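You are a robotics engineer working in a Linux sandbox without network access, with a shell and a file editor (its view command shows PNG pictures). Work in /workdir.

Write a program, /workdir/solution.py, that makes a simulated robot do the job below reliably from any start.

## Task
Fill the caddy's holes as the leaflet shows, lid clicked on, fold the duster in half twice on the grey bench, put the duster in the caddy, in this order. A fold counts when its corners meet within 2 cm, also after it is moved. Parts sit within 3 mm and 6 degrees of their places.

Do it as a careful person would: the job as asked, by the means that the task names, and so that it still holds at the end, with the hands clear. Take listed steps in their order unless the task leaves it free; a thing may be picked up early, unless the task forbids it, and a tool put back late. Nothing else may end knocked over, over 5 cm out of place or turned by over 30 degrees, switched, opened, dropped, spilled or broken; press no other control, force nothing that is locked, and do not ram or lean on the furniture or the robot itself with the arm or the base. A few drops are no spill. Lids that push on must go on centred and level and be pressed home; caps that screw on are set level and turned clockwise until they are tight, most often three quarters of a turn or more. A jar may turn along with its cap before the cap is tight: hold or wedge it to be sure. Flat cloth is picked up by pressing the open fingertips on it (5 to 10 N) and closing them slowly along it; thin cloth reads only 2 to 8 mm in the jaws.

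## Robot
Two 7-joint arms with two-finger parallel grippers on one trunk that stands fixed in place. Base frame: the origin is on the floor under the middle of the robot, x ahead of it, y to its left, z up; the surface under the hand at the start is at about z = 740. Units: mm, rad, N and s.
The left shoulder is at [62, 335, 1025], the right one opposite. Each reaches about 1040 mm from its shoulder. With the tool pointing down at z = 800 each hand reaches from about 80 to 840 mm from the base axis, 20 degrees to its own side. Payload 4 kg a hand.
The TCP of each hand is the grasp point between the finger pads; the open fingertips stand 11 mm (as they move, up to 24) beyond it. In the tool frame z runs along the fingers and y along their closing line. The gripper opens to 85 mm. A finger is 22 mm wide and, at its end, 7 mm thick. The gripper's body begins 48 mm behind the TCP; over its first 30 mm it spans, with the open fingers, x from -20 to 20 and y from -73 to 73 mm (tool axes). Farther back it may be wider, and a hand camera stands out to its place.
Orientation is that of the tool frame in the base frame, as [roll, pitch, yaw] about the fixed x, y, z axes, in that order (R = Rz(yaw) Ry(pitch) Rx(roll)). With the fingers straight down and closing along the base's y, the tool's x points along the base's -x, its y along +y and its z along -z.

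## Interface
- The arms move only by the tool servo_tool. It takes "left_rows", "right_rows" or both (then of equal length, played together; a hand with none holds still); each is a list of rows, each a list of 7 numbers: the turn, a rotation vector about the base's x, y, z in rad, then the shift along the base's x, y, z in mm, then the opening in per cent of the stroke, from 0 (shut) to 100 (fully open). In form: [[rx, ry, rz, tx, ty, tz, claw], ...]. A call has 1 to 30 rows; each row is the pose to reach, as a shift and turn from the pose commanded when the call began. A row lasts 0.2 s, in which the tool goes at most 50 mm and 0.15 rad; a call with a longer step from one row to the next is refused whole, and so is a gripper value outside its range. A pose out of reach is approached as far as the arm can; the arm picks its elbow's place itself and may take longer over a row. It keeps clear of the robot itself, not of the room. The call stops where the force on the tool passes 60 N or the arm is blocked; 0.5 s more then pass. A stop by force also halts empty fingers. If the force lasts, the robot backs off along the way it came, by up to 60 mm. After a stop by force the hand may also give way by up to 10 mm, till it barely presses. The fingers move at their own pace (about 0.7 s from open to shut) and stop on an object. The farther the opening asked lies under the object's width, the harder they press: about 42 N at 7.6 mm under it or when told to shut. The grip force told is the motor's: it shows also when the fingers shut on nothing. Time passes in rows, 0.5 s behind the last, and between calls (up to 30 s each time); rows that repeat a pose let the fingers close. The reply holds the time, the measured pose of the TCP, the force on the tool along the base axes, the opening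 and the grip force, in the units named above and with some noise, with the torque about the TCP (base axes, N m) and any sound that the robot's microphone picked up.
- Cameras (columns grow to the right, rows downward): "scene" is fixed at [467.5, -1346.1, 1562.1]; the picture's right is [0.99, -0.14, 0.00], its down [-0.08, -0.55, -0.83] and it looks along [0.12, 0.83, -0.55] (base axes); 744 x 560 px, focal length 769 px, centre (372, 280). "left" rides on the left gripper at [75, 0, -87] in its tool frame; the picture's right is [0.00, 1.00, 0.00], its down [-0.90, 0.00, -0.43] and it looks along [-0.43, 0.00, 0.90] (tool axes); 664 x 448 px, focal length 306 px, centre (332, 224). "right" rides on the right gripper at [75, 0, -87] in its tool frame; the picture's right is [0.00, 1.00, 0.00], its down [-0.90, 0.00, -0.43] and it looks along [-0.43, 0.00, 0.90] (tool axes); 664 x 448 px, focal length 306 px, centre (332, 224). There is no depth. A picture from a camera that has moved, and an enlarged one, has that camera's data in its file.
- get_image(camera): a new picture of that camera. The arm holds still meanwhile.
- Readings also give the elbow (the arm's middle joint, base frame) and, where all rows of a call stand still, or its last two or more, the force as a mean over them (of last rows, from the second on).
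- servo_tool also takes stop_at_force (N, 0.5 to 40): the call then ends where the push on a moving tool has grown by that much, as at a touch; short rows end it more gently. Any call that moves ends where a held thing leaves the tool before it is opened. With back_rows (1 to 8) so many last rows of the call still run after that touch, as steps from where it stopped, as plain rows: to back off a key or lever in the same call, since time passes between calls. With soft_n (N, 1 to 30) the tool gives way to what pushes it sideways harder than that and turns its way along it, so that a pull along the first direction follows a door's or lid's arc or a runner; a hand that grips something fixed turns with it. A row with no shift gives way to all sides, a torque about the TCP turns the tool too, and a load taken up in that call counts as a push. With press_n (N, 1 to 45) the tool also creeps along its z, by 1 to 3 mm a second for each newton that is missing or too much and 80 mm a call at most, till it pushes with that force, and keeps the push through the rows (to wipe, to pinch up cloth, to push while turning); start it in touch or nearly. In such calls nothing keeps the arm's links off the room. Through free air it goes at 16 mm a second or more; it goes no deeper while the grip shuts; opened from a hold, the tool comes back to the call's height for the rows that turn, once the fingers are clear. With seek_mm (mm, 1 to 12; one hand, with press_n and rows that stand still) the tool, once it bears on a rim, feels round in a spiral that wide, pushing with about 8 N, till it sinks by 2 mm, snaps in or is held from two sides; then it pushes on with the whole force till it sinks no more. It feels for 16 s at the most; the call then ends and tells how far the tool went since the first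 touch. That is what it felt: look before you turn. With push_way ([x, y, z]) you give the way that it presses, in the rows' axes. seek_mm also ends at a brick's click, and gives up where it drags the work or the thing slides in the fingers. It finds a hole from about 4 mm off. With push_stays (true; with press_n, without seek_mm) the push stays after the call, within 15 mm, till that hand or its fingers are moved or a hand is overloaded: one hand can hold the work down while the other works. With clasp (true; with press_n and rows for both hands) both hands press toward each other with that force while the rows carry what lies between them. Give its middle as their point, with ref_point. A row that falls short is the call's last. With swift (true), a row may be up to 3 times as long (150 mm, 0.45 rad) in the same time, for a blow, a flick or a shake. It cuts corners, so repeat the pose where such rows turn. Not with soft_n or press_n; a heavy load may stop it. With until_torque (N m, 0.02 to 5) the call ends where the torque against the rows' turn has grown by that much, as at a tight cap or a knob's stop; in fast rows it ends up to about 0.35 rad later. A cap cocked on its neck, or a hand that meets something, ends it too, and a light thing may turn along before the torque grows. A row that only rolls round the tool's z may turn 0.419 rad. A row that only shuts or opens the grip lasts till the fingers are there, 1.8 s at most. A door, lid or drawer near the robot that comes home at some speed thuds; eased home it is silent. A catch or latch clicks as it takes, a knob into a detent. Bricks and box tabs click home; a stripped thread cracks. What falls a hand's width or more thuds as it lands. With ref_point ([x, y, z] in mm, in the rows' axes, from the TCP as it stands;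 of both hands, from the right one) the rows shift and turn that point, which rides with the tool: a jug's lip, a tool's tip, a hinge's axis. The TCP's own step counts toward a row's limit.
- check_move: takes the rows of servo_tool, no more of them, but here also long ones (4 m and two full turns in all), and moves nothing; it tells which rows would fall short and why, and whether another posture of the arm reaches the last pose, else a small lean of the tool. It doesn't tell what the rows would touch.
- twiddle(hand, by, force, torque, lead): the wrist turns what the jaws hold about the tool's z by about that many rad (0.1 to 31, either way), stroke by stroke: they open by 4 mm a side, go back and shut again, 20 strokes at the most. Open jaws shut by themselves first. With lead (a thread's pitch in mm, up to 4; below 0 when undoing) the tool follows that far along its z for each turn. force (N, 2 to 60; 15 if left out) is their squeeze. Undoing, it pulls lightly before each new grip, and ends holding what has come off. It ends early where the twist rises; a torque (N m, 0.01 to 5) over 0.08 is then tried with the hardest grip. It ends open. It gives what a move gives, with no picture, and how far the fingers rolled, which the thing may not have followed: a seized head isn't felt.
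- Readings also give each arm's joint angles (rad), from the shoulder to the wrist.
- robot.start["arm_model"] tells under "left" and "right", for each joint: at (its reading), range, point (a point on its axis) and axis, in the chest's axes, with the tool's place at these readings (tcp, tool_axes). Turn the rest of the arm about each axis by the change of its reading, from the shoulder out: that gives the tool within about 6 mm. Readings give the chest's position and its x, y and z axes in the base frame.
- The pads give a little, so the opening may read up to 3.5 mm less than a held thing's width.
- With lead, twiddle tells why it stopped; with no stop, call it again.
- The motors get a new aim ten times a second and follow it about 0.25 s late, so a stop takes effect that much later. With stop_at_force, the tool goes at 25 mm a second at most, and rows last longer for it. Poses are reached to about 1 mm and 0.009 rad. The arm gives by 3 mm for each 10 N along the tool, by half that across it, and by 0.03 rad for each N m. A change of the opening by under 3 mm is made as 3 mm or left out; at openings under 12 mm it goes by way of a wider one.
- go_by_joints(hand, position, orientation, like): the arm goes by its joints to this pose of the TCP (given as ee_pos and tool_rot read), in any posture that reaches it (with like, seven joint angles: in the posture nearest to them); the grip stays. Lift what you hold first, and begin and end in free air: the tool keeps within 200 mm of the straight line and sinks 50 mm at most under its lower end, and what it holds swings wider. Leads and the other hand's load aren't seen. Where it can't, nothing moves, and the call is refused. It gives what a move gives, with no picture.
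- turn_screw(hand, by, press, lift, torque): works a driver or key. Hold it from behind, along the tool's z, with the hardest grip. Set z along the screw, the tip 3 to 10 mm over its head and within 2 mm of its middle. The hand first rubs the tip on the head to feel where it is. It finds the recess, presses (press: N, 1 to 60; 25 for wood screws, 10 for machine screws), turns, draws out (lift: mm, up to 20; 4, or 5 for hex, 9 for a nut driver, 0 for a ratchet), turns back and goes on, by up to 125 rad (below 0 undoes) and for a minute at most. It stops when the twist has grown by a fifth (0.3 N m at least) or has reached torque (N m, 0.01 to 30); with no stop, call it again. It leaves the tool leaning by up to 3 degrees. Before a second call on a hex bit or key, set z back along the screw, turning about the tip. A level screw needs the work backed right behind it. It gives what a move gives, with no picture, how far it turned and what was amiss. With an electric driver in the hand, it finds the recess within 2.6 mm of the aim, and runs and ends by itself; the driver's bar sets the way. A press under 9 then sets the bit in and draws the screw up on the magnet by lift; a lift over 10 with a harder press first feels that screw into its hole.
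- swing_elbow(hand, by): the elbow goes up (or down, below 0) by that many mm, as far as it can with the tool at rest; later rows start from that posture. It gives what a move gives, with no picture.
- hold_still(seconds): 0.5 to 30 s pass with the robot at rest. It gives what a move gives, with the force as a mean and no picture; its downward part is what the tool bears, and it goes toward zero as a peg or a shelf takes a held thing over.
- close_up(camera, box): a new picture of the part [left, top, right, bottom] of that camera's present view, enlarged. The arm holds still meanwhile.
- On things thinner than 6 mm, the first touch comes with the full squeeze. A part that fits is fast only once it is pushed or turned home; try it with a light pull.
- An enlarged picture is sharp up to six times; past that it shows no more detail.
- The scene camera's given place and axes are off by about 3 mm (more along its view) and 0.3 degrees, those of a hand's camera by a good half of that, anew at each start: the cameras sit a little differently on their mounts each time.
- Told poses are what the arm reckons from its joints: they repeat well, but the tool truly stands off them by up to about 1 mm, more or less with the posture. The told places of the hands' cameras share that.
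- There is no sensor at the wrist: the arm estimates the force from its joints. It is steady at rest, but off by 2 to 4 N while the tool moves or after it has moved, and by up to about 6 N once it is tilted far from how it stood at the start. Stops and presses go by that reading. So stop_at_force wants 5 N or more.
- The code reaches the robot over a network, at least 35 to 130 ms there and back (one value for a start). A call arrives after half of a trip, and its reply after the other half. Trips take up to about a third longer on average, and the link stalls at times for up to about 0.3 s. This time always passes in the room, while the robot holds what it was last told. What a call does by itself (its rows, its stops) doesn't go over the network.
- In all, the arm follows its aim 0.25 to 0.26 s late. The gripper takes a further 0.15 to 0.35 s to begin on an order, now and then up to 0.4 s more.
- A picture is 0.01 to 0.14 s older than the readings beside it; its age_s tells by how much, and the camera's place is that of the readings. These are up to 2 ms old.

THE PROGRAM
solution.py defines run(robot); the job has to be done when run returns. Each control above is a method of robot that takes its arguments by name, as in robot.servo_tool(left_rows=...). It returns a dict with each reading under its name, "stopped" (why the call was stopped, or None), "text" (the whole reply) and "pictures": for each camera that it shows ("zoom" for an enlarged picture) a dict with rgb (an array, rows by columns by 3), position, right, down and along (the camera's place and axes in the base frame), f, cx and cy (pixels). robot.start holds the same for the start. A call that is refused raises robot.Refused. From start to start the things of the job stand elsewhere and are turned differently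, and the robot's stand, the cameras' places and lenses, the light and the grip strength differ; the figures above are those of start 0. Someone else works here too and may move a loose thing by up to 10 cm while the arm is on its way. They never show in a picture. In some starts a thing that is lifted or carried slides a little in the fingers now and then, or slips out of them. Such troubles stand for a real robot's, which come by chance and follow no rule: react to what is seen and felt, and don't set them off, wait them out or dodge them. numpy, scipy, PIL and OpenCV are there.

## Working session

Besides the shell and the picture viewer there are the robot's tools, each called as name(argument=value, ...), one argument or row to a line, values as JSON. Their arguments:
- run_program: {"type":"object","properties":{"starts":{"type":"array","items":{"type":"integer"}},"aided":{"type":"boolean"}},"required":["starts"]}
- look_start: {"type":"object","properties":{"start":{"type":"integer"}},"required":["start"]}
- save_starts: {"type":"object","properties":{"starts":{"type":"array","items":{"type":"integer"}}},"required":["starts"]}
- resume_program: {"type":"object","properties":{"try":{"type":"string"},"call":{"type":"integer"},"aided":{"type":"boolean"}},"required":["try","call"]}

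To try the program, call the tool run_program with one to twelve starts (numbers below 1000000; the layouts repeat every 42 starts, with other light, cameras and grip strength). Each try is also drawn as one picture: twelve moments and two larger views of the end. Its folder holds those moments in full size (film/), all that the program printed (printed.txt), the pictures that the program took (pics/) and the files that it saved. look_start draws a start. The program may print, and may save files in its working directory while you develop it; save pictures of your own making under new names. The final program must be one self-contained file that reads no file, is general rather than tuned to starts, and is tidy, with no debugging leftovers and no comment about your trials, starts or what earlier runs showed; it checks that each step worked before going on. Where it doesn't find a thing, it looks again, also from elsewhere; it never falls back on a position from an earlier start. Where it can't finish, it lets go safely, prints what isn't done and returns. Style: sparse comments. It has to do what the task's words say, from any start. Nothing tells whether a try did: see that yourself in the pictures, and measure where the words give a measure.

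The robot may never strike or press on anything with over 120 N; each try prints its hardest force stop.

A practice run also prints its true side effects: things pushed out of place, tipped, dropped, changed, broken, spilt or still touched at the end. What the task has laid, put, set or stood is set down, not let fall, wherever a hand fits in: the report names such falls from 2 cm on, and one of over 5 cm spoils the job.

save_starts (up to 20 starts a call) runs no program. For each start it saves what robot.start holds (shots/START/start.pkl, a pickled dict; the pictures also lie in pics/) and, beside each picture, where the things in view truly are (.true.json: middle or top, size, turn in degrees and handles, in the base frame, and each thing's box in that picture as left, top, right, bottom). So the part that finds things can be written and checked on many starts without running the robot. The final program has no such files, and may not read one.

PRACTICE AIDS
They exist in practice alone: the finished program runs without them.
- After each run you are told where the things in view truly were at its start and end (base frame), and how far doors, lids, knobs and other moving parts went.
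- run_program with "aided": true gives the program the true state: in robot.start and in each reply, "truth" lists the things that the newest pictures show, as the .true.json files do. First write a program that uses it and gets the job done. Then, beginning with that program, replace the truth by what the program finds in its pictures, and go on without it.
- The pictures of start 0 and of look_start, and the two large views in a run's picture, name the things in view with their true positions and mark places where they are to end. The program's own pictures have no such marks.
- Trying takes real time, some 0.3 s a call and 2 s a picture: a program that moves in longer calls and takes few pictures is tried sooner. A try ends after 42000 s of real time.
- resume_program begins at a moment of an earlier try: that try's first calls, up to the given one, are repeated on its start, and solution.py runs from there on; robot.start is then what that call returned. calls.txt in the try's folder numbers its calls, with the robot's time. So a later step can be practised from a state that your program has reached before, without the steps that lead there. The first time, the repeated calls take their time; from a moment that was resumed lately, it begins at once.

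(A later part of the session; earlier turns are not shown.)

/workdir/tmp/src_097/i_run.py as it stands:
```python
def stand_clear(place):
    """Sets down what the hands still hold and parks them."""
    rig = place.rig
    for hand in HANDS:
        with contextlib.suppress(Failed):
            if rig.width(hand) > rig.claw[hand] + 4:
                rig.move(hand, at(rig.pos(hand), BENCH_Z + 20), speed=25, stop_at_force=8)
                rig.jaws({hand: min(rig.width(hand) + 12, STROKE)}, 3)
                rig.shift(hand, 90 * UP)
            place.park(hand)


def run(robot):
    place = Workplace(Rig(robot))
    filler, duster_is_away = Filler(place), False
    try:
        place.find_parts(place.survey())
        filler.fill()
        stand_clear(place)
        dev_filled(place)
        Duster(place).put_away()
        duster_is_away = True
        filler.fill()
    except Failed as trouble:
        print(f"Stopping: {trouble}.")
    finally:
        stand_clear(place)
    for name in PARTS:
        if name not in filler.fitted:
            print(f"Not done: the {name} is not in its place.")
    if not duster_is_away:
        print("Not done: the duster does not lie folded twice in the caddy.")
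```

```bash
cd /workdir && cat src/f_cloth.py src/i_run.py
```

```text
PRESS = {"press_n": 10, "push_way": [0, 0, -1]}


class Slipped(Failed):
    pass


def tip_pose(tip, axes, width=2.0):
    """The pose of a hand whose fingertips are at a point."""
    return tip - fingertip(width) * axes[:, 2] + (8 * abs(axes[2, 0]) + (width / 2 + 6) * abs(axes[2, 1])) * UP, axes


def gap(balls, others):
    return float((np.linalg.norm(balls[:, None, :3] - others[:, :3], axis=2) - others[:, 3] - balls[:, 3:]).min())


def posed_arm(hand, pos, axes, width, joints=None):
    joints = plain_posture(hand, pos, axes) if joints is None else joints
    return np.r_[placed(hand_balls(width), pos, axes), forearm_balls(hand, joints)]


def moved(spot, start, goal):
    """Where a spot (x, y, yaw) gets to as it rides with a frame from start to goal."""
    return at(out_of(goal, into(start, spot)), spot[2] + goal[2] - start[2])


def ahead(frame, by):
    return frame + at(by * way(frame[2]), 0)


def corners_of(edge, length):
    """The corners at the right and at the left end of an edge."""
    return [at(out_of(edge, (0, side * length / 2)), edge[2] + side * math.pi / 4) for side in (-1, 1)]


def corner_spot(tip, edge):
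    """Where to pinch a corner so that the ridge runs along the held edge."""
    side = math.copysign(math.pi / 4, wrap(tip.outward - edge))
    return at(tip.point - RIDGE * way(tip.outward - side) - 26 * way(tip.outward + side), tip.outward + side)


def diagonal_spot(tip):
    """Where to pinch a corner so that neither of its edges is folded over."""
    return at(tip.point - 50 * way(tip.outward), tip.outward + math.pi / 2)


def carrying(hand, spot, height, tilt=0.0):
    """The cost and the pose of the easy way nearest to a tilt to have the fingertips over a spot (x, y, heading)."""
    outward = unit(spot[:2] - SHOULDER[hand][:2])
    poses = [(abs(lean), tip_pose(at(spot, BENCH_Z + height), leaning(spot[2], tilt + lean * outward))) for lean in np.arange(-4, 12) / 10]
    return cheapest([(lean + 2 * strain(hand, *pose) ** 6, pose) for lean, pose in poses])


def splay(spots, hand, more):
    """The lean that keeps a hand off the other one."""
    inward = spots.get(OTHER[hand], spots[hand])[:2] - spots[hand][:2]
    return unit(inward) * max(0.0, 240 - norm(inward)) / 420 + more * unit(unit(inward) - [0, SIDE[hand]])


class Hands:
    """Pinches cloth up, carries it and lets it go. A spot is x, y and the heading of a hand."""

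    def __init__(self, place):
        self.place, self.rig = place, place.rig
        self.opening = 60.0

    def tip(self, hand):
        return self.rig.pos(hand) + fingertip(self.rig.width(hand)) * self.rig.axes(hand)[:, 2]

    def spot(self, hand):
        return at(self.tip(hand), split_axes(self.rig.axes(hand))[0])

    def shut(self):
        return [hand for hand in HANDS if self.rig.claw[hand] == 0]

    def fault(self, routes, width):
        """By how much the arms would miss their room or their reach on these routes."""
        rig, tracks = self.rig, {hand: [] for hand in routes}
        for legs in zip(*(rig.legs(hand, goals) for hand, goals in routes.items())):
            count = max(2 + int(length / 35 + angle / 0.25) for _, length, angle in legs)
            for hand, (pose, _, _) in zip(routes, legs):
                tracks[hand] += map(pose, np.linspace(0, 1, count)[1:])
        arms, worst = {hand: itertools.repeat(self.place.arm_balls(hand)) for hand in HANDS}, 0.0
        for hand, poses in tracks.items():
            postures = rehearse(hand, rig.joints(hand), poses)
            arms[hand] = [posed_arm(hand, *pose, width, joints) for pose, joints in zip(poses, postures)]
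            worst = max(worst, 2 - self.place.clearance(np.concatenate(arms[hand])), 60 * (max(map(joint_strain, postures)) - 1.3))
            worst > 0 and note("FAULT", hand, self.place.clearance(np.concatenate(arms[hand])), max(postures, key=joint_strain), int(np.argmax(list(map(joint_strain, postures)))), len(postures))
        min(map(gap, arms["left"], arms["right"])) < 12 and note("FAULT gap", min(map(gap, arms["left"], arms["right"])), np.argmin(list(map(gap, arms["left"], arms["right"]))), len(poses))
        return max(worst, 12 - min(map(gap, arms["left"], arms["right"])))

    def approaches(self, poses):
        """Routes for the hands to their poses: straight, or with one hand coming in last from its own side."""
        yield {hand: [pose] for hand, pose in poses.items()}
        for share, late in itertools.product((0.3, 0.7), poses):
            pos, axes = poses[late]
            aside = pos + share * (PARK[late][0] - pos)
            swing = wrap(bearing(aside - SHOULDER[late]) - bearing(pos - SHOULDER[late]))
            yield {hand: [(aside, turn(swing * UP) @ axes) if hand == late else pose, pose] for hand, pose in poses.items()}

    def go(self, poses, claw):
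        """Brings empty hands to their poses; another one parks unless it holds the cloth."""
        rig = self.rig
        poses = {**{hand: PARK[hand] for hand in HANDS if hand not in self.shut()}, **poses}
        for allowed in (0, 6):
            for hand in poses:
                self.place.straighten(hand, 25 - 3 * allowed)
            routes = next((one for one in self.approaches(poses) if self.fault(one, claw) <= allowed), None)
            if routes:
                rig.follow(routes, dict.fromkeys(poses, claw))
                if all(rig.is_at(hand, *pose) for hand, pose in poses.items()):
                    return
            self.withdraw(poses)
        for hand, pose in poses.items():
            self.place.travel(hand, *pose, claw)

    def withdraw(self, hands):
        """Takes the hands away from each other and parks them."""
        for hand in sorted(hands, key=lambda hand: self.fault({hand: [PARK[hand]]}, STROKE)):
            route = {hand: [(0.6 * self.rig.pos(hand) + 0.4 * PARK[hand][0], None)]}
            if self.fault(route, self.rig.width(hand)) <= 8:
                self.rig.follow(route)
            self.place.park(hand)

    def stances(self, hand, spot, heading):
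        """The ways to set a hand's fingertips on a spot, as (cost, axes, balls)."""
        found = []
        for pitch in (0, 0.1, -0.1, 0.2, -0.2, 0.4, -0.4, 0.6, -0.6, 0.8):
            pos, axes = tip_pose(at(spot, BENCH_Z), leaning(heading, pitch * way(spot[2])), self.opening)
            effort = max(strain(hand, pos, axes), strain(hand, pos + 70 * UP, axes))
            if effort < 1:
                balls = posed_arm(hand, pos, axes, self.opening)
                room = self.place.clearance(balls)
                balls[-4:, 3] += (15, 28, 35, 35)  # the elbow may sag
                if room > 4:
                    found.append((1.5 * effort ** 2 + max(2 * pitch, -5 * pitch) + max(0, 15 - room) / 6, axes, balls))
        return found

    def plan(self, spots, ends):
        """The cost and the (spot, axes) of the best pinches at these spots, or half a turn from them, that can be taken to the ends."""
        choices = []
        for hand, spot in spots.items():
            choices.append([])
            for swing in ([0, 0, 0], [0, 0, math.pi]):
                roll = wrap(spot[2] + swing[2] - bearing(spot[:2] - SHOULDER[hand][:2]))
                last = roll + ends[hand][2] - spot[2] - wrap(bearing(ends[hand] - SHOULDER[hand]) - bearing(spot - SHOULDER[hand]))
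                stances = self.stances(hand, spot, spot[2] + swing[2]) if abs(last) < 2.3 else []
                later = carrying(hand, ends[hand] + swing, 0)[0] if stances else math.inf
                if later < 2.5:
                    choices[-1] += [(cost + later + 0.2 * (abs(roll) + abs(last)), spot + swing, *rest) for cost, *rest in stances]
        holding = [self.place.arm_balls(hand) for hand in self.shut() if hand not in spots]
        for chosen in sorted(itertools.product(*choices), key=lambda some: sum(option[0] for option in some)):
            arms = [option[3] for option in chosen] + [np.r_[balls, balls - [0, 0, 70, 0]] for balls in holding]
            if len(arms) == 1 or gap(*arms) > 18:
                return sum(option[0] for option in chosen), {hand: option[1:3] for hand, option in zip(spots, chosen)}
        return math.inf, None

    def over(self, plan, height):
        return {hand: tip_pose(at(spot, BENCH_Z + height), axes, self.opening) for hand, (spot, axes) in plan.items()}

    def stroke(self, shifts, opening, rows, **options):
        """Moves the fingertips evenly along the bench while the jaws go to an opening."""
        rig = self.rig
        rig.play({hand: [(rig.pos(hand) + t * at(shift, 0), rig.axes(hand), rig.claw[hand] + t * (opening - rig.claw[hand]))
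                         for t in np.minimum(np.arange(1, rows + 2) / rows, 1)] for hand, shift in shifts.items()}, **options)

    def lift(self, hands, by=70, speed=120):
        self.rig.follow({hand: [(self.rig.pos(hand) + by * UP, None)] for hand in hands}, speed=speed)

    def touch(self, plan, thickness):
        for height, speed in ((thickness + 6, 80), (thickness, 14)):
            self.rig.follow({hand: [pose] for hand, pose in self.over(plan, height).items()}, speed=speed)
        self.rig.jaws(dict.fromkeys(plan, self.opening), 1, **PRESS)

    def alight(self, spot, end, opening, thickness):
        """Presses the open fingertips of the handier hand on a spot from which they can go to an end; gives the plan."""
        self.opening = opening
        plan = cheapest([self.plan({hand: spot}, {hand: end}) for hand in HANDS])[1]
        if plan is None:
            raise Failed("no hand gets at the duster")
        self.go(self.over(plan, 70), opening)
        self.touch(plan, thickness)
        return plan

    def nip(self, spot):
        """Shuts the jaws on a turned-in corner, which makes it spring out."""
        plan = self.alight(spot, spot, 44.0, 2)
        self.stroke(dict.fromkeys(plan, (0, 0)), 0, 11, **PRESS)
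        self.lift(plan, 10)
        self.rig.jaws(dict.fromkeys(plan, 40), 3)
        self.lift(plan, 100)

    def pinch(self, plan, shifts):
        """Presses the open fingertips on their spots, shuts them along the bench and lifts what they have gathered."""
        rig = self.rig
        self.touch(plan, 1)
        self.stroke(shifts, 0, 11, **PRESS)
        for _ in range(2):
            stuck = {hand: rig.width(hand) for hand in plan if rig.width(hand) > 20}
            if stuck:
                rig.claw.update(stuck)
                rig.jaws(dict.fromkeys(stuck, 0), 7, **PRESS)
        note("shut", [rig.width(h) for h in plan])
        self.lift(plan, 40, 60)
        note("pinched", [rig.width(h) for h in plan], [round(float(rig.axes(h)[2, 0]), 1) for h in plan])
        self.check_hold(plan)

    def check_hold(self, hands):
        if min(map(self.rig.width, hands)) < 0.5:
            raise Slipped("the duster is not in the jaws")

    def sweep(self, choices, speed=130, tilt=0.0):
        """Carries the cloth through the first list of stops that the arms have room for; a stop is a height and spots."""
        for stops, more in itertools.product(choices, (0, 0.15, 0.3, 0.5)):
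            routes = {hand: [carrying(hand, spots[hand], height, tilt + splay(spots, hand, more))[1] for height, spots in stops]
                      for hand in stops[0][1]}
            if self.fault(routes, 2) <= 10 * more:
                break
        else:
            raise Failed("the arms have no room to carry the duster")
        try:
            self.rig.reach(routes, speed=speed)
        finally:
            self.check_hold(routes)

    def release(self, hands, direction, depth, rise=4):
        """Lets a held edge slide off the leading fingers and wipes it down with the others."""
        steps = (0, 0), (0, 0), (0, 1), (3, 4), (depth + 15, rise), (depth + 20, 80)
        routes = {hand: [(self.rig.pos(hand) + at(forward * direction, up), None) for forward, up in steps] for hand in hands}
        self.rig.follow(routes, dict.fromkeys(hands, 26), 40)

    def span(self):
        return norm(self.tip("left") - self.tip("right"))

    def stretch(self, most):
        """Takes the hands apart in small steps until the cloth between them pulls; the first steps show the slack reading."""
        rig, span, pulls = self.rig, self.span(), []
        line, poses = unit(self.tip("left") - self.tip("right")), {hand: (rig.pos(hand), rig.axes(hand)) for hand in HANDS}
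        for now in np.arange(min(span, most) - 20, most + 1, 8):
            rig.play({hand: [(pos + (now - span) / 2 * SIDE[hand] * line, axes, 0)] * 3 for hand, (pos, axes) in poses.items()})
            self.check_hold(HANDS)
            pulls.append((rig.force("right") - rig.force("left")) @ line / 2)
            if len(pulls) > 3:
                before, pull = pulls[-2:] - np.median(pulls[1:-1])
                if pull > 2.2 or min(before, pull) > 1:
                    break
        note("pulls", span, now, np.array(pulls))
        return now - 10

    def let_go(self, middle):
        """Sets down whatever the hands hold of the duster round a place."""
        rig, shut = self.rig, self.shut()
        full = [hand for hand in shut if rig.width(hand) > 0.5]
        held = np.mean([self.tip(hand) for hand in full], 0) if full else at(middle, BENCH_Z)
        if held[2] > BENCH_Z + 60:
            for share, height in ((1, 25), (0.6, 60), (0.3, 60), (1, 200)):
                spots = {hand: self.spot(hand) + at(share * (middle - held[:2]), 0) for hand in shut}
                routes = {hand: [carrying(hand, spots[hand], h)[1] for h in (held[2] - BENCH_Z, height)] for hand in shut}
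                if self.fault(routes, 50) <= 2:
                    rig.follow(routes, speed=120)
                    break
        if shut:
            rig.jaws(dict.fromkeys(shut, 50), 3)
        rig.follow({hand: [(at(rig.pos(hand), max(rig.pos(hand)[2], 870)), None)] for hand in HANDS})
def stand_clear(place):
    """Sets down what the hands still hold and parks them."""
    for hand in HANDS:
        with contextlib.suppress(Failed):
            place.unload(hand)
            place.park(hand)


def run(robot):
    place = Workplace(Rig(robot))
    filler, duster_is_away = Filler(place), False
    try:
        place.find_parts(place.survey())
        filler.fill()
        stand_clear(place)
        dev_filled(place)
        Duster(place).put_away()
        duster_is_away = True
        filler.fill()
    except Failed as trouble:
        print(f"Stopping: {trouble}.")
    finally:
        stand_clear(place)
    for name in PARTS:
        if name not in filler.fitted:
            print(f"Not done: the {name} is not in its place.")
    if not duster_is_away:
        print("Not done: the duster does not lie folded twice in the caddy.")
```

```bash
cd /workdir && cat src/e_outline.py src/g_brink.py
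```

```text
CLOTH = 312.0
HALF = CLOTH / 2
CLOTH_Z = BENCH_Z + 1.5
RIDGE = 39.0
Tip = collections.namedtuple("Tip", "point outward doubt index")


def contrasts(view, pixels, fine, wide):
    """How much the light changes from pixel to pixel of a grid, across and along the lines that it shows."""
    gx, gy = np.gradient(cv2.GaussianBlur(sample(view.log[..., 1], pixels), (0, 0), fine))
    xx, xy, yy = (cv2.GaussianBlur(product, (0, 0), wide) for product in (gx * gx, gx * gy, gy * gy))
    return [np.sqrt(np.maximum(xx + yy + sign * np.hypot(xx - yy, 2 * xy), 0) / 2) for sign in (1, -1)]


def corner_gap(view, corner, z):
    """How far apart the corners of the layers lie that a close view shows round a corner (x, y, outward)."""
    steps = np.arange(-30, 60, 0.25)
    pixels = view.project(out_of(corner + [0, 0, 0.75 * math.pi], lattice(steps, steps, [z]))).reshape(len(steps), -1, 2)
    cloth = cv2.GaussianBlur(sample(view.yellow().astype(np.float32), pixels), (0, 0), 2) > 0.5
    if cloth.mean() < 0.1:
        return math.inf
    strong, weak = contrasts(view, pixels, 0.7, 3)
    marks = ndimage.label(strong - weak > 1.5 * np.median(weak[cloth]) + 0.0005)[0]
    hems = (marks > 0) & (np.bincount(marks.ravel())[marks] > 20)
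    fields = ndimage.label(ndimage.distance_transform_edt(cloth & ~hems) > 12)[0]
    top = steps[np.argwhere(fields == np.bincount(fields[fields > 0], minlength=1).argmax())]
    points, fullness = steps[np.argwhere(cloth)], cv2.GaussianBlur(cloth.astype(np.float32), (0, 0), 9)[cloth]
    foremost, *beside = [np.argmin(points @ way(angle)) for angle in (0.785, 0.25, 1.32)]
    tips = np.array([top[top.sum(1).argmin()] - 4, points[foremost]] + [points[i] for i in beside if fullness[i] < 0.41])
    return np.linalg.norm(tips[:, None] - tips, axis=2).max()


class Outline:
    """The duster's outline on the bench: anticlockwise points 2 mm apart round what all views show as yellow."""

    def __init__(self, views, middle, z=CLOTH_Z, least=3000):
        steps = np.arange(-380, 380.0)
        places = at(middle, z) + np.dstack([*np.meshgrid(steps, steps), np.zeros((len(steps),) * 2)])
        pixels = [view.project(places).astype(np.float32) for view in views]
        seen = np.array([cv2.remap(view.open, p, None, cv2.INTER_LINEAR) > 0.99 for view, p in zip(views, pixels)])
        self.masks = [view.yellow().astype(np.float32) for view in views]
        yellow = np.array([cv2.remap(mask, p, None, cv2.INTER_LINEAR) for mask, p in zip(self.masks, pixels)])
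        cover = cv2.GaussianBlur(np.where(seen, yellow, 1).min(0) * seen.any(0), (0, 0), 1.5) > 0.5
        contours = cv2.findContours(cover.astype(np.uint8), cv2.RETR_EXTERNAL, cv2.CHAIN_APPROX_NONE)[0]
        if not contours or max(map(cv2.contourArea, contours)) < least:
            raise Failed("the duster is not in sight")
        columns, rows = max(contours, key=cv2.contourArea)[::-1, 0].T
        self.views = views
        self.whole = ndimage.minimum_filter(seen.any(0), 9, mode="constant")[rows, columns].all()
        rough = ndimage.gaussian_filter1d(places[rows, columns, :2], 1.5, axis=0, mode="wrap")
        run = np.r_[0, np.cumsum(np.linalg.norm(np.diff(rough, axis=0), axis=1))]
        self.points = np.stack([np.interp(np.arange(0, run[-1], 2), run, axis) for axis in rough.T], 1)
        moments = cv2.moments(self.points.astype(np.float32))
        self.area, self.lies_open = moments["m00"], moments["m00"] > 0.52 * CLOTH ** 2
        self.middle = np.array([moments["m10"], moments["m01"]]) / self.area

    def arm(self, index, first, last):
        """A point, the direction and the roughness of the stretch from first to last millimetre after a point."""
        some = self.points.take(index + np.arange(first // 2, last // 2, np.sign(last - first)), 0, mode="wrap")
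        _, spread, directions = np.linalg.svd(some - some.mean(0), full_matrices=False)
        return some.mean(0), directions[0] * np.sign(directions[0] @ (some[-1] - some[0])), spread[1] / math.sqrt(len(some))

    def spill(self, index):
        """How far the views show the cloth beyond the outline round a point: little where its edge lies on the bench."""
        near = self.points.take(index + np.arange(-30, 31), 0, mode="wrap")
        fringe = near[:, None] - across(np.gradient(near, axis=0).T).T[:, None] * np.arange(0.5, 8, 0.5)[:, None]
        fringe = np.dstack([fringe, np.full(fringe.shape[:2], CLOTH_Z)])
        return sum(sample(mask, view.project(fringe)).sum(1).mean() for mask, view in zip(self.masks, self.views))

    def tip(self, index):
        """A point of the outline, with the doubt that it is a flat corner: about 1 for a sure one, 3 for an even chance."""
        point, angles = self.points[index], []
        for reach in (100, 44):
            (_, back, rough), (_, ahead, rougher) = self.arm(index, -4, -reach), self.arm(index, 4, reach)
            angles.append(((bearing(back) - bearing(ahead)) % (2 * math.pi), max(rough, rougher)))
        (wide, roughness), (angle, _) = angles
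        outward = bearing(-back - ahead)
        fan = [at(point - r * way(outward + a * angle), CLOTH_Z) for r in range(14, 60, 4) for a in np.linspace(-0.35, 0.35, 7)]
        doubt = 0.8 * abs(wide - math.pi / 2) + 0.3 * abs(angle - math.pi / 2) + 0.2 * roughness
        shading = np.mean([sample(cv2.GaussianBlur(view.tones[..., 2], (0, 0), 1.2), view.project(fan)).std() for view in self.views])
        return Tip(point, outward, doubt + 0.25 * self.spill(index) + 9 * min(shading, 0.2), index)

    def depth(self, point):
        return cv2.pointPolygonTest(self.points.astype(np.float32), tuple(map(float, point[:2])), True)

    def tips(self):
        before, after = (np.roll(self.points, k, 0) - self.points for k in (9, -9))
        angles = (np.arctan2(*before.T[::-1]) - np.arctan2(*after.T[::-1])) % (2 * math.pi)
        return [self.tip(i) for i in np.flatnonzero((angles < 2.5) & (angles == ndimage.minimum_filter1d(angles, 21, mode="wrap")))]

    def corner(self, near, within):
        """The point that stands out most round a corner of about this place and direction."""
        close = np.linalg.norm(self.points - near[:2], axis=1) < within + 25
        point = self.points[np.argmax(np.where(close, self.points @ way(near[2]), -math.inf))]
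        if norm(point - near[:2]) > within:
            raise Failed("the duster's corner is not where it should be")
        return point

    def dog_ears(self, corners):
        """The middles of the blunt ends of those corners whose tips are turned in."""
        for near in corners:
            corner = at(self.corner(near, 60), near[2])
            along, side = into(corner, self.points)
            side = side[(np.abs(along) < 9) & (np.abs(side) < 45)]
            note("breadth", np.ptp(side))
            if np.ptp(side) > 31:
                yield at(out_of(corner, (0, (side.min() + side.max()) / 2)), corner[2])

    def box(self, yaw):
        """The frame, turned nearly by yaw, and the size of the tightest rectangle."""
        yaw += wrap(math.radians(cv2.minAreaRect(self.points.astype(np.float32))[2]) - yaw, math.pi / 2)
        local = np.array(into(np.array([0, 0, yaw]), self.points))
        note("box", np.ptp(local, axis=1), self.area / np.ptp(local, axis=1).prod())
        return at(out_of(np.array([0, 0, yaw]), (local.min(1) + local.max(1)) / 2), yaw), np.ptp(local, axis=1)
PLATE_EDGE = 160.0
INSET = 14.0
OVERHANG = 16.0
DEPTH = 16.0
CORNER_OVERHANG = 26.0
CORNER_DEPTH = 26.0
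QUARTER = np.array([0, 0, math.pi / 2])
FORWARD = np.array([1.0, 0.0])
Lane = collections.namedtuple("Lane", "cost y width tilt upright")


def rolled(axes, angle):
    """A tool orientation with its fingertips swung away from the robot."""
    return turn([0, -angle, 0]) @ axes


class Brink:
    """Work at the bench's front edge, where a finger gets under all layers of the cloth that stands out over it.

    A step is the forward shift and the height of the nearer fingertip from a hand's point, and the hand's tilt.
    """

    def __init__(self, hands):
        self.hands, self.place, self.rig = hands, hands.place, hands.rig
        bench = self.place.bench
        self.x = bench[0] - BENCH_HALF[0] + bench[1] * bench[2]
        self.upright, self.points, self.insets, self.misses = {}, {}, {}, 0
        self.wide, self.narrow = (cheapest(self.lanes(width)) for width in (CLOTH, HALF))
        self.lane = self.narrow

    def sight_rim(self, views):
        """Takes the edge's exact place from the light rim along it."""
        xs, found = self.place.bench[0] - BENCH_HALF[0] + np.arange(-14, 20, 0.25), []
        for view in views:
            pixels = view.project(lattice(xs, np.arange(-200, 260, 10), [BENCH_Z]).reshape(len(xs), -1, 3))
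            tones = sample(view.tones, pixels)[:, (sample(view.open, pixels) > 0.9).all(0)]
            if tones.shape[1] > 15:
                light = np.median(tones[..., 0] + tones[..., 2], 1)
                ridge = light[12:-12] - np.maximum(light[:-24], light[24:])
                found += [xs[12 + ridge.argmax()] - 3.5] * bool(ridge.max() > 0.08)
        if len(found) == len(views):
            self.x = np.mean(found)

    def is_tight(self):
        return self.x < PLATE_EDGE + 85

    def pose(self, hand, step, width=2.0):
        forward, height, tilt = step
        if self.is_tight():  # the knuckle has to stay above the robot's plate
            floor = 35 * self.upright[hand][1, 2] ** 2 - 43.5
            tilt = min(tilt, max(0.4, (height - floor) / 50)) if width == STROKE else tilt
            height = max(height, floor + 50 * tilt)
        axes = rolled(self.upright[hand], tilt)
        tip = at(self.points[hand] + forward * FORWARD, BENCH_Z + height)
        return tip + width / 2 * rolled(np.eye(3), tilt)[:, 0] - fingertip(width) * axes[:, 2], axes

    def effort(self, hand, point, upright, step):
        """The cost of a step for a hand that stands so at this point, and the balls that it fills."""
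        self.points, self.upright = {hand: np.array(point)}, {hand: upright}
        pose = self.pose(hand, step)
        worst, balls = strain(hand, *pose), placed(hand_balls(70), *pose)
        return 50 * worst if worst > 1.1 else worst ** 4 + max(0, 15 - self.place.clearance(balls)) / 4, balls

    def lanes(self, width):
        """The places along the edge where both hands can take cloth of this width; cameras face inward where they fit."""
        for y, tilt in itertools.product(np.arange(-160, 241, 20), (0.5, 0.45, 0.4, 0.35)):
            room = self.place.room_on_bench(lattice(np.linspace(40, CLOTH - 10, 7), np.linspace(-width, width, 5) / 2) + [self.x, y]).min()
            cost = 12 * (0.5 - tilt) + abs(y) / 300 + (max(0, (35 if width == HALF else 15) - room) / 18) ** 2
            options = {hand: [] for hand in HANDS}
            for hand, wrist in itertools.product(HANDS, np.arange(-176, 600, 12)) if cost < 6 else ():
                tip = y + (width / 2 - INSET) * SIDE[hand]
                if abs(tip - wrist * SIDE[hand]) < 200:
                    slant = math.asin((tip - wrist * SIDE[hand]) / (WRIST_TO_TCP + fingertip(2)))
                    upright = leaning(SIDE[hand] * math.copysign(math.pi / 2, 200 - width), (0, slant))
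                    effort, balls = self.effort(hand, (self.x, tip), upright, (-7, 5, tilt))
                    options[hand] += [(effort + abs(slant) + 5 * slant ** 2, upright, balls)] * bool(effort < 4)
            for left, right in sorted(itertools.product(*options.values()), key=lambda pair: pair[0][0] + pair[1][0]):
                if gap(left[2], right[2]) > (14 if width == CLOTH else -5):
                    yield Lane(cost + left[0] + right[0], y, width, tilt, {"left": left[1], "right": right[1]})
                    break

    def splayed(self, span):
        """The upright stances in which the hands keep off each other with their fingertips so far apart."""
        return {hand: turn([-SIDE[hand] * max(0, 126 - span) / 500, 0, 0]) @ axes for hand, axes in self.lane.upright.items()}

    def pair_up(self, span=None):
        span = span or self.lane.width - 2 * INSET
        self.upright = self.splayed(span)
        self.points = {hand: np.array([self.x, self.lane.y + span / 2 * SIDE[hand]]) for hand in HANDS}

    def go(self, *steps, width=0.0, speed=70):
        routes = {hand: [self.pose(hand, step, max(width, 2)) for step in steps] for hand in self.points}
        self.rig.reach(routes, dict.fromkeys(routes, width), speed)

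    def easy(self, forward, height, tilt):
        """The step with the tilt nearest to this one that the arms reach with ease."""
        def cost(step):
            return abs(step[2] - tilt) + 2 * max(strain(hand, *self.pose(hand, step)) for hand in self.points) ** 6
        return min(((forward, height, other) for other in np.arange(-0.6, 0.61, 0.05)), key=cost)

    def face_to_face(self):
        """Brings the hands over the wide lane with their elbows out."""
        self.lane = self.wide
        self.pair_up()
        step = self.easy(40, 110, 0.2)
        self.hands.go({hand: (self.pose(hand, step)[0], tool_axes(-SIDE[hand])) for hand in HANDS}, 4)
        self.go(step, width=4, speed=185)
        for hand in HANDS:
            self.rig.unwind(hand, *self.pose(hand, step), plain_posture(hand, *self.pose(hand, step), 0.45))

    @contextlib.contextmanager
    def side_by_side(self):
        """Has the hands over the narrow lane with their wrists bent backward, which lets them tilt both ways there."""
        rig, self.lane = self.rig, self.narrow
        apart = {hand: (at((430, 230 * SIDE[hand]), 960), leaning(SIDE[hand] * math.pi / 2, 0.15 * FORWARD)) for hand in HANDS}
        self.hands.go({hand: (pos, tool_axes(0.0)) for hand, (pos, _) in apart.items()}, 4)
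        try:
            for hand, pose in apart.items():
                rig.unwind(hand, *pose, backhand_posture(hand, *pose, np.interp(self.x, (265, 365), (0.8, 0.55))))
            self.pair_up()
            self.go(self.easy(40, 110, 0.2), width=4, speed=185)
            yield
        finally:
            if rig.claw["left"] == 0:
                with contextlib.suppress(Failed):
                    self.pair_up()
                    self.go(self.easy(60, 120, 0.2), self.easy(200, 30, 0))
                rig.jaws(dict.fromkeys(HANDS, 40), 3)
            rig.follow({hand: [(at(rig.pos(hand), max(rig.pos(hand)[2], 860)), None), pose] for hand, pose in apart.items()})
            for (hand, (pos, _)), more in itertools.product(apart.items(), (0, 60, 120)):
                if rig.joints(hand)[5] < 0:
                    with contextlib.suppress(Failed):
                        rig.unwind(hand, pos + [more, more * SIDE[hand], more], tool_axes(0.0))

    def draw(self, corners, inset, overhang, stretch=0.0):
        """Slides the cloth with the shut fingertips until these corners of it stand out over the edge."""
        rig, line = self.rig, corners["left"] - corners["right"]
        start = np.array([*np.mean(list(corners.values()), 0), wrap(bearing(line) - math.pi / 2), norm(line)])
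        goal = np.array([self.x - overhang, self.lane.y, 0, np.clip(self.lane.width - 4, norm(line), norm(line) + stretch)])

        def poses(frame, height):
            spin, reach = turn(frame[2] * UP), frame[3] / 2 - 16
            return {hand: tip_pose(at(out_of(frame, (inset, reach * SIDE[hand])), BENCH_Z + height), spin @ rolled(axes, 0.15))
                    for hand, axes in self.splayed(2 * reach).items()}
        rig.reach({hand: [(at(rig.pos(hand), max(rig.pos(hand)[2], pos[2])), None), (pos, axes)]
                   for hand, (pos, axes) in poses(start, 45).items()}, dict.fromkeys(HANDS, 4))
        for height, speed in ((12, 80), (4, 14)):
            rig.follow({hand: [pose] for hand, pose in poses(start, height).items()}, speed=speed)
        rig.jaws(dict.fromkeys(HANDS, 4), **PRESS)
        sunk = {hand: rig.pos(hand)[2] - pos[2] for hand, (pos, _) in poses(start, 4).items()}
        rows = [poses(start + t * (goal - start), 4) for t in [*eased(3 + int(norm((goal - start) * [1, 1, 250, 1]) / 9)), 1]]
        rig.play({hand: [(row[hand][0] + sunk[hand] * UP, row[hand][1], 4) for row in rows] for hand in HANDS}, **PRESS)
        self.hands.lift(HANDS, 40)

    def sight(self, hand, point, z, radius=70):
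        return Outline([self.rig.peer(hand, at(point, z), radius)], point[:2], z, 300)

    def scoop(self, depth, path, tilt):
        """Raises the overhanging edge at the hands' points with the nearer fingers and shuts the others on it.

        The path gives the heights and the forward shifts of the place on the pads, so deep in the jaws, that meets the edge.
        """
        droop, rise = -path[0][0], path[0][-1]
        width = min(STROKE, (depth + droop + 4) / math.sin(tilt))
        forward, low = depth * math.sin(tilt), -depth * math.cos(tilt)
        self.go((forward - 22, 25, tilt), (forward - 14, low - droop / 2, tilt), (forward - 2, low - droop, tilt), width=width)
        rows = [((forward + np.interp(h, *path), low + h, tilt), width, width) for h in np.linspace(-droop, rise, 12)]
        (forward, height, _), count = rows[-1][0], int(width / 3.3)
        for row in range(count + 3):
            asked, now = np.interp((row + 1, row - 0.5), (0, count), (width, 0))
            rows.append(((forward + max(0, 5 - now / 2), height + max(0, 3 - now / 4), tilt), max(now, 2), asked))
        for some in (rows[:12], rows[12:]):
            self.rig.play({hand: [(*self.pose(hand, step, now), asked) for step, now, asked in some] for hand in self.points})
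        if max(map(self.rig.width, self.points)) > 8:
            self.rig.jaws(dict.fromkeys(self.points, 0), 4)
        note("scooped", list(map(self.rig.width, self.points)))
        if not all(0.5 < self.rig.width(hand) < 8 for hand in self.points):
            self.misses += 1
            self.go((forward + 6, height, tilt), width=30)
            self.go((-14, height - 10, tilt), (-20, height + 30, tilt), width=width)
            raise Failed("the duster's edge did not come into the jaws")
        self.misses = 0

    def overhang(self, outline, y):
        """The outermost point of the cloth in the way of a finger at y."""
        return np.array([outline.points[np.abs(outline.points[:, 1] - y) < 9, 0].min(initial=self.x + 30), y])

    def end_corners(self, x):
        return dict(zip(HANDS, corners_of(np.array([x, self.lane.y, math.pi]), self.lane.width - 4)))

    def draw_back(self, inset, overhang=OVERHANG):
        """Slides overhanging cloth back onto the bench, pressing so far in from its edge."""
        self.draw({hand: corner[:2] for hand, corner in self.end_corners(self.x - overhang).items()}, inset, -35)

    def take_edge(self, corners, length, fold_side=None):
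        """Draws two corners of the cloth out over the edge and takes them by their faces, keeping off the bulge of a fold."""
        self.insets = {hand: (40.0 if hand == fold_side else INSET + 2) + 5 * (self.misses % 3) for hand in HANDS}
        overhang = OVERHANG + (0, 5, 2)[self.misses % 3]
        try:
            for _ in range(2):
                self.draw(corners, 50 if fold_side else 36, overhang, 35)
                cnote(self, "drawn")
                self.pair_up()
                self.go((-35, 25, self.lane.tilt), width=70, speed=120)
                for hand, corner in self.end_corners(self.x - overhang).items():
                    outline = self.sight(hand, corner, CLOTH_Z)
                    corners[hand] = outline.corner(corner, 40)
                    self.points[hand] = self.overhang(outline, corners[hand][1] - self.insets[hand] * SIDE[hand])
                note("near", self.x, *self.points.values())
                lack = self.lane.width - norm(corners["left"] - corners["right"])
                if all(x < self.x - 9 for x, _ in self.points.values()) and lack < (16 if fold_side else 10):
                    break
            else:
                raise Failed("the duster does not stand out flat over the edge")
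            self.points = {hand: np.array([min(x, self.x - 11), y]) for hand, (x, y) in self.points.items()}
            span = self.points["left"][1] - self.points["right"][1]
            self.upright = self.splayed(span)
            self.scoop(DEPTH, ((-14, 0, 14, 18), (-2, 0, 1, 4)), self.lane.tilt)
        except Failed:
            self.draw_back(length - 60)
            raise
        self.pair_up(span)
        self.go((-5, 80, 0.3), (-20, 180, 0.05), (30, 155, 0), speed=90)
        self.hands.check_hold(HANDS)
        for hand in HANDS:
            if self.lane is self.wide and self.rig.joints(hand)[2] > 0:  # the elbow has swung inward
                self.place.straighten(hand, 0)
        cnote(self, "high")

    def lay_on(self, length, leader):
        """Lays the held end of a strip on its other end, the leading hand's corner most exactly."""
        span, far = self.points["left"][1] - self.points["right"][1], np.array([self.x + length - 140, self.lane.y, 0])
        corners = {hand: self.sight(hand, corner, CLOTH_Z, 90).corner(corner, 55) for hand, corner in zip(HANDS[::-1], corners_of(far, HALF))}
        note("far", *corners.values())
        side = corners[leader][1] - self.insets[leader] * SIDE[leader]
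        self.points = {hand: np.array([corners[hand][0] - DEPTH - 11, side + (hand != leader) * span * SIDE[hand]]) for hand in HANDS}
        tilt = self.easy(25, 40, -0.6)[2]
        self.go(self.easy(-65, 110, -0.3), (-20, 55, tilt), (0, 20, tilt))
        dev_held(self.hands)
        self.hands.release(HANDS, FORWARD, DEPTH)

    def corner_stands(self, hand):
        """Where along the edge and how slanted a hand can take the corner of a packet, as (cost, hand, y, slant)."""
        for y, slant in lattice(self.narrow.y + np.arange(-160, 161, 20), np.arange(-4, 5) / 10):
            room = self.place.room_on_bench(lattice(self.x + np.array([135, 180]), [y])).min()
            effort = self.effort(hand, (self.x, y), leaning(-SIDE[hand] * math.pi / 2, (0, slant)), (10, 32, 0.5))[0]
            yield 2 * effort + 8 * abs(slant) + abs(y - self.narrow.y) / 200 + max(0, 130 - room) / 8, hand, y, slant

    def present(self, corner, y):
        """Turns the packet under the open fingertips until this corner of it stands out over the edge."""
        rig, hands = self.rig, self.hands
        start = ahead(corner, -92)
        goal = np.array([self.x - CORNER_OVERHANG + 92, y, start[2] + wrap(math.pi - start[2])])
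        (hand, (_, axes)), = hands.alight(start + QUARTER, goal + QUARTER, STROKE, 4).items()
        offset, turned = rig.pos(hand) - at(start, 0), goal + [45, 0, 0]
        rows = [start + t * (turned - start) for t in eased(30)] + [turned + t * (goal - turned) for t in [*eased(8), 1]]
        spins = [turn((row[2] - start[2]) * UP) for row in rows]
        rig.play({hand: [(at(row, 0) + spin @ offset, spin @ axes, STROKE) for row, spin in zip(rows, spins)]}, **PRESS)
        hands.lift([hand], 120)

    def take_corner(self, hand, y, slant):
        """Takes the overhanging corner of the packet, all layers of it, and lifts it until the packet hangs."""
        self.upright = {hand: leaning(-SIDE[hand] * math.pi / 2, (0, slant))}
        self.points = {hand: np.array([self.x - CORNER_OVERHANG, y])}
        high = self.pose(hand, (30, 150, 0.5), STROKE)
        self.place.park(OTHER[hand])
        self.rig.unwind(hand, *high, plain_posture(hand, *high, 0.3))
        self.go((-15, 35, 0.5), width=STROKE, speed=120)
        outline = self.sight(hand, self.points[hand] + 20 * FORWARD, CLOTH_Z + 1, 90)
        near = outline.points[np.linalg.norm(outline.points - self.points[hand], axis=1) < 60]
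        if abs(near[:, 0].min(initial=self.x) - self.x + CORNER_OVERHANG) > 12:
            raise Failed("the duster does not stand out over the edge")
        self.points[hand] = np.array([near[:, 0].min(), ((near @ [-1, 1]).max() - (near @ [-1, -1]).max()) / 2])
        note("corner", self.x, self.points[hand])
        self.scoop(CORNER_DEPTH, ((-16, 0, 20, 36), (-2, 0, 2, 9)), 0.5)
        dev_held(self.hands)
        self.points[hand][0] = self.x
        self.go((15, 80, 0.3), self.easy(70, 170, 0.1), self.easy(110, 270, 0), speed=90)
        self.hands.check_hold([hand])
```

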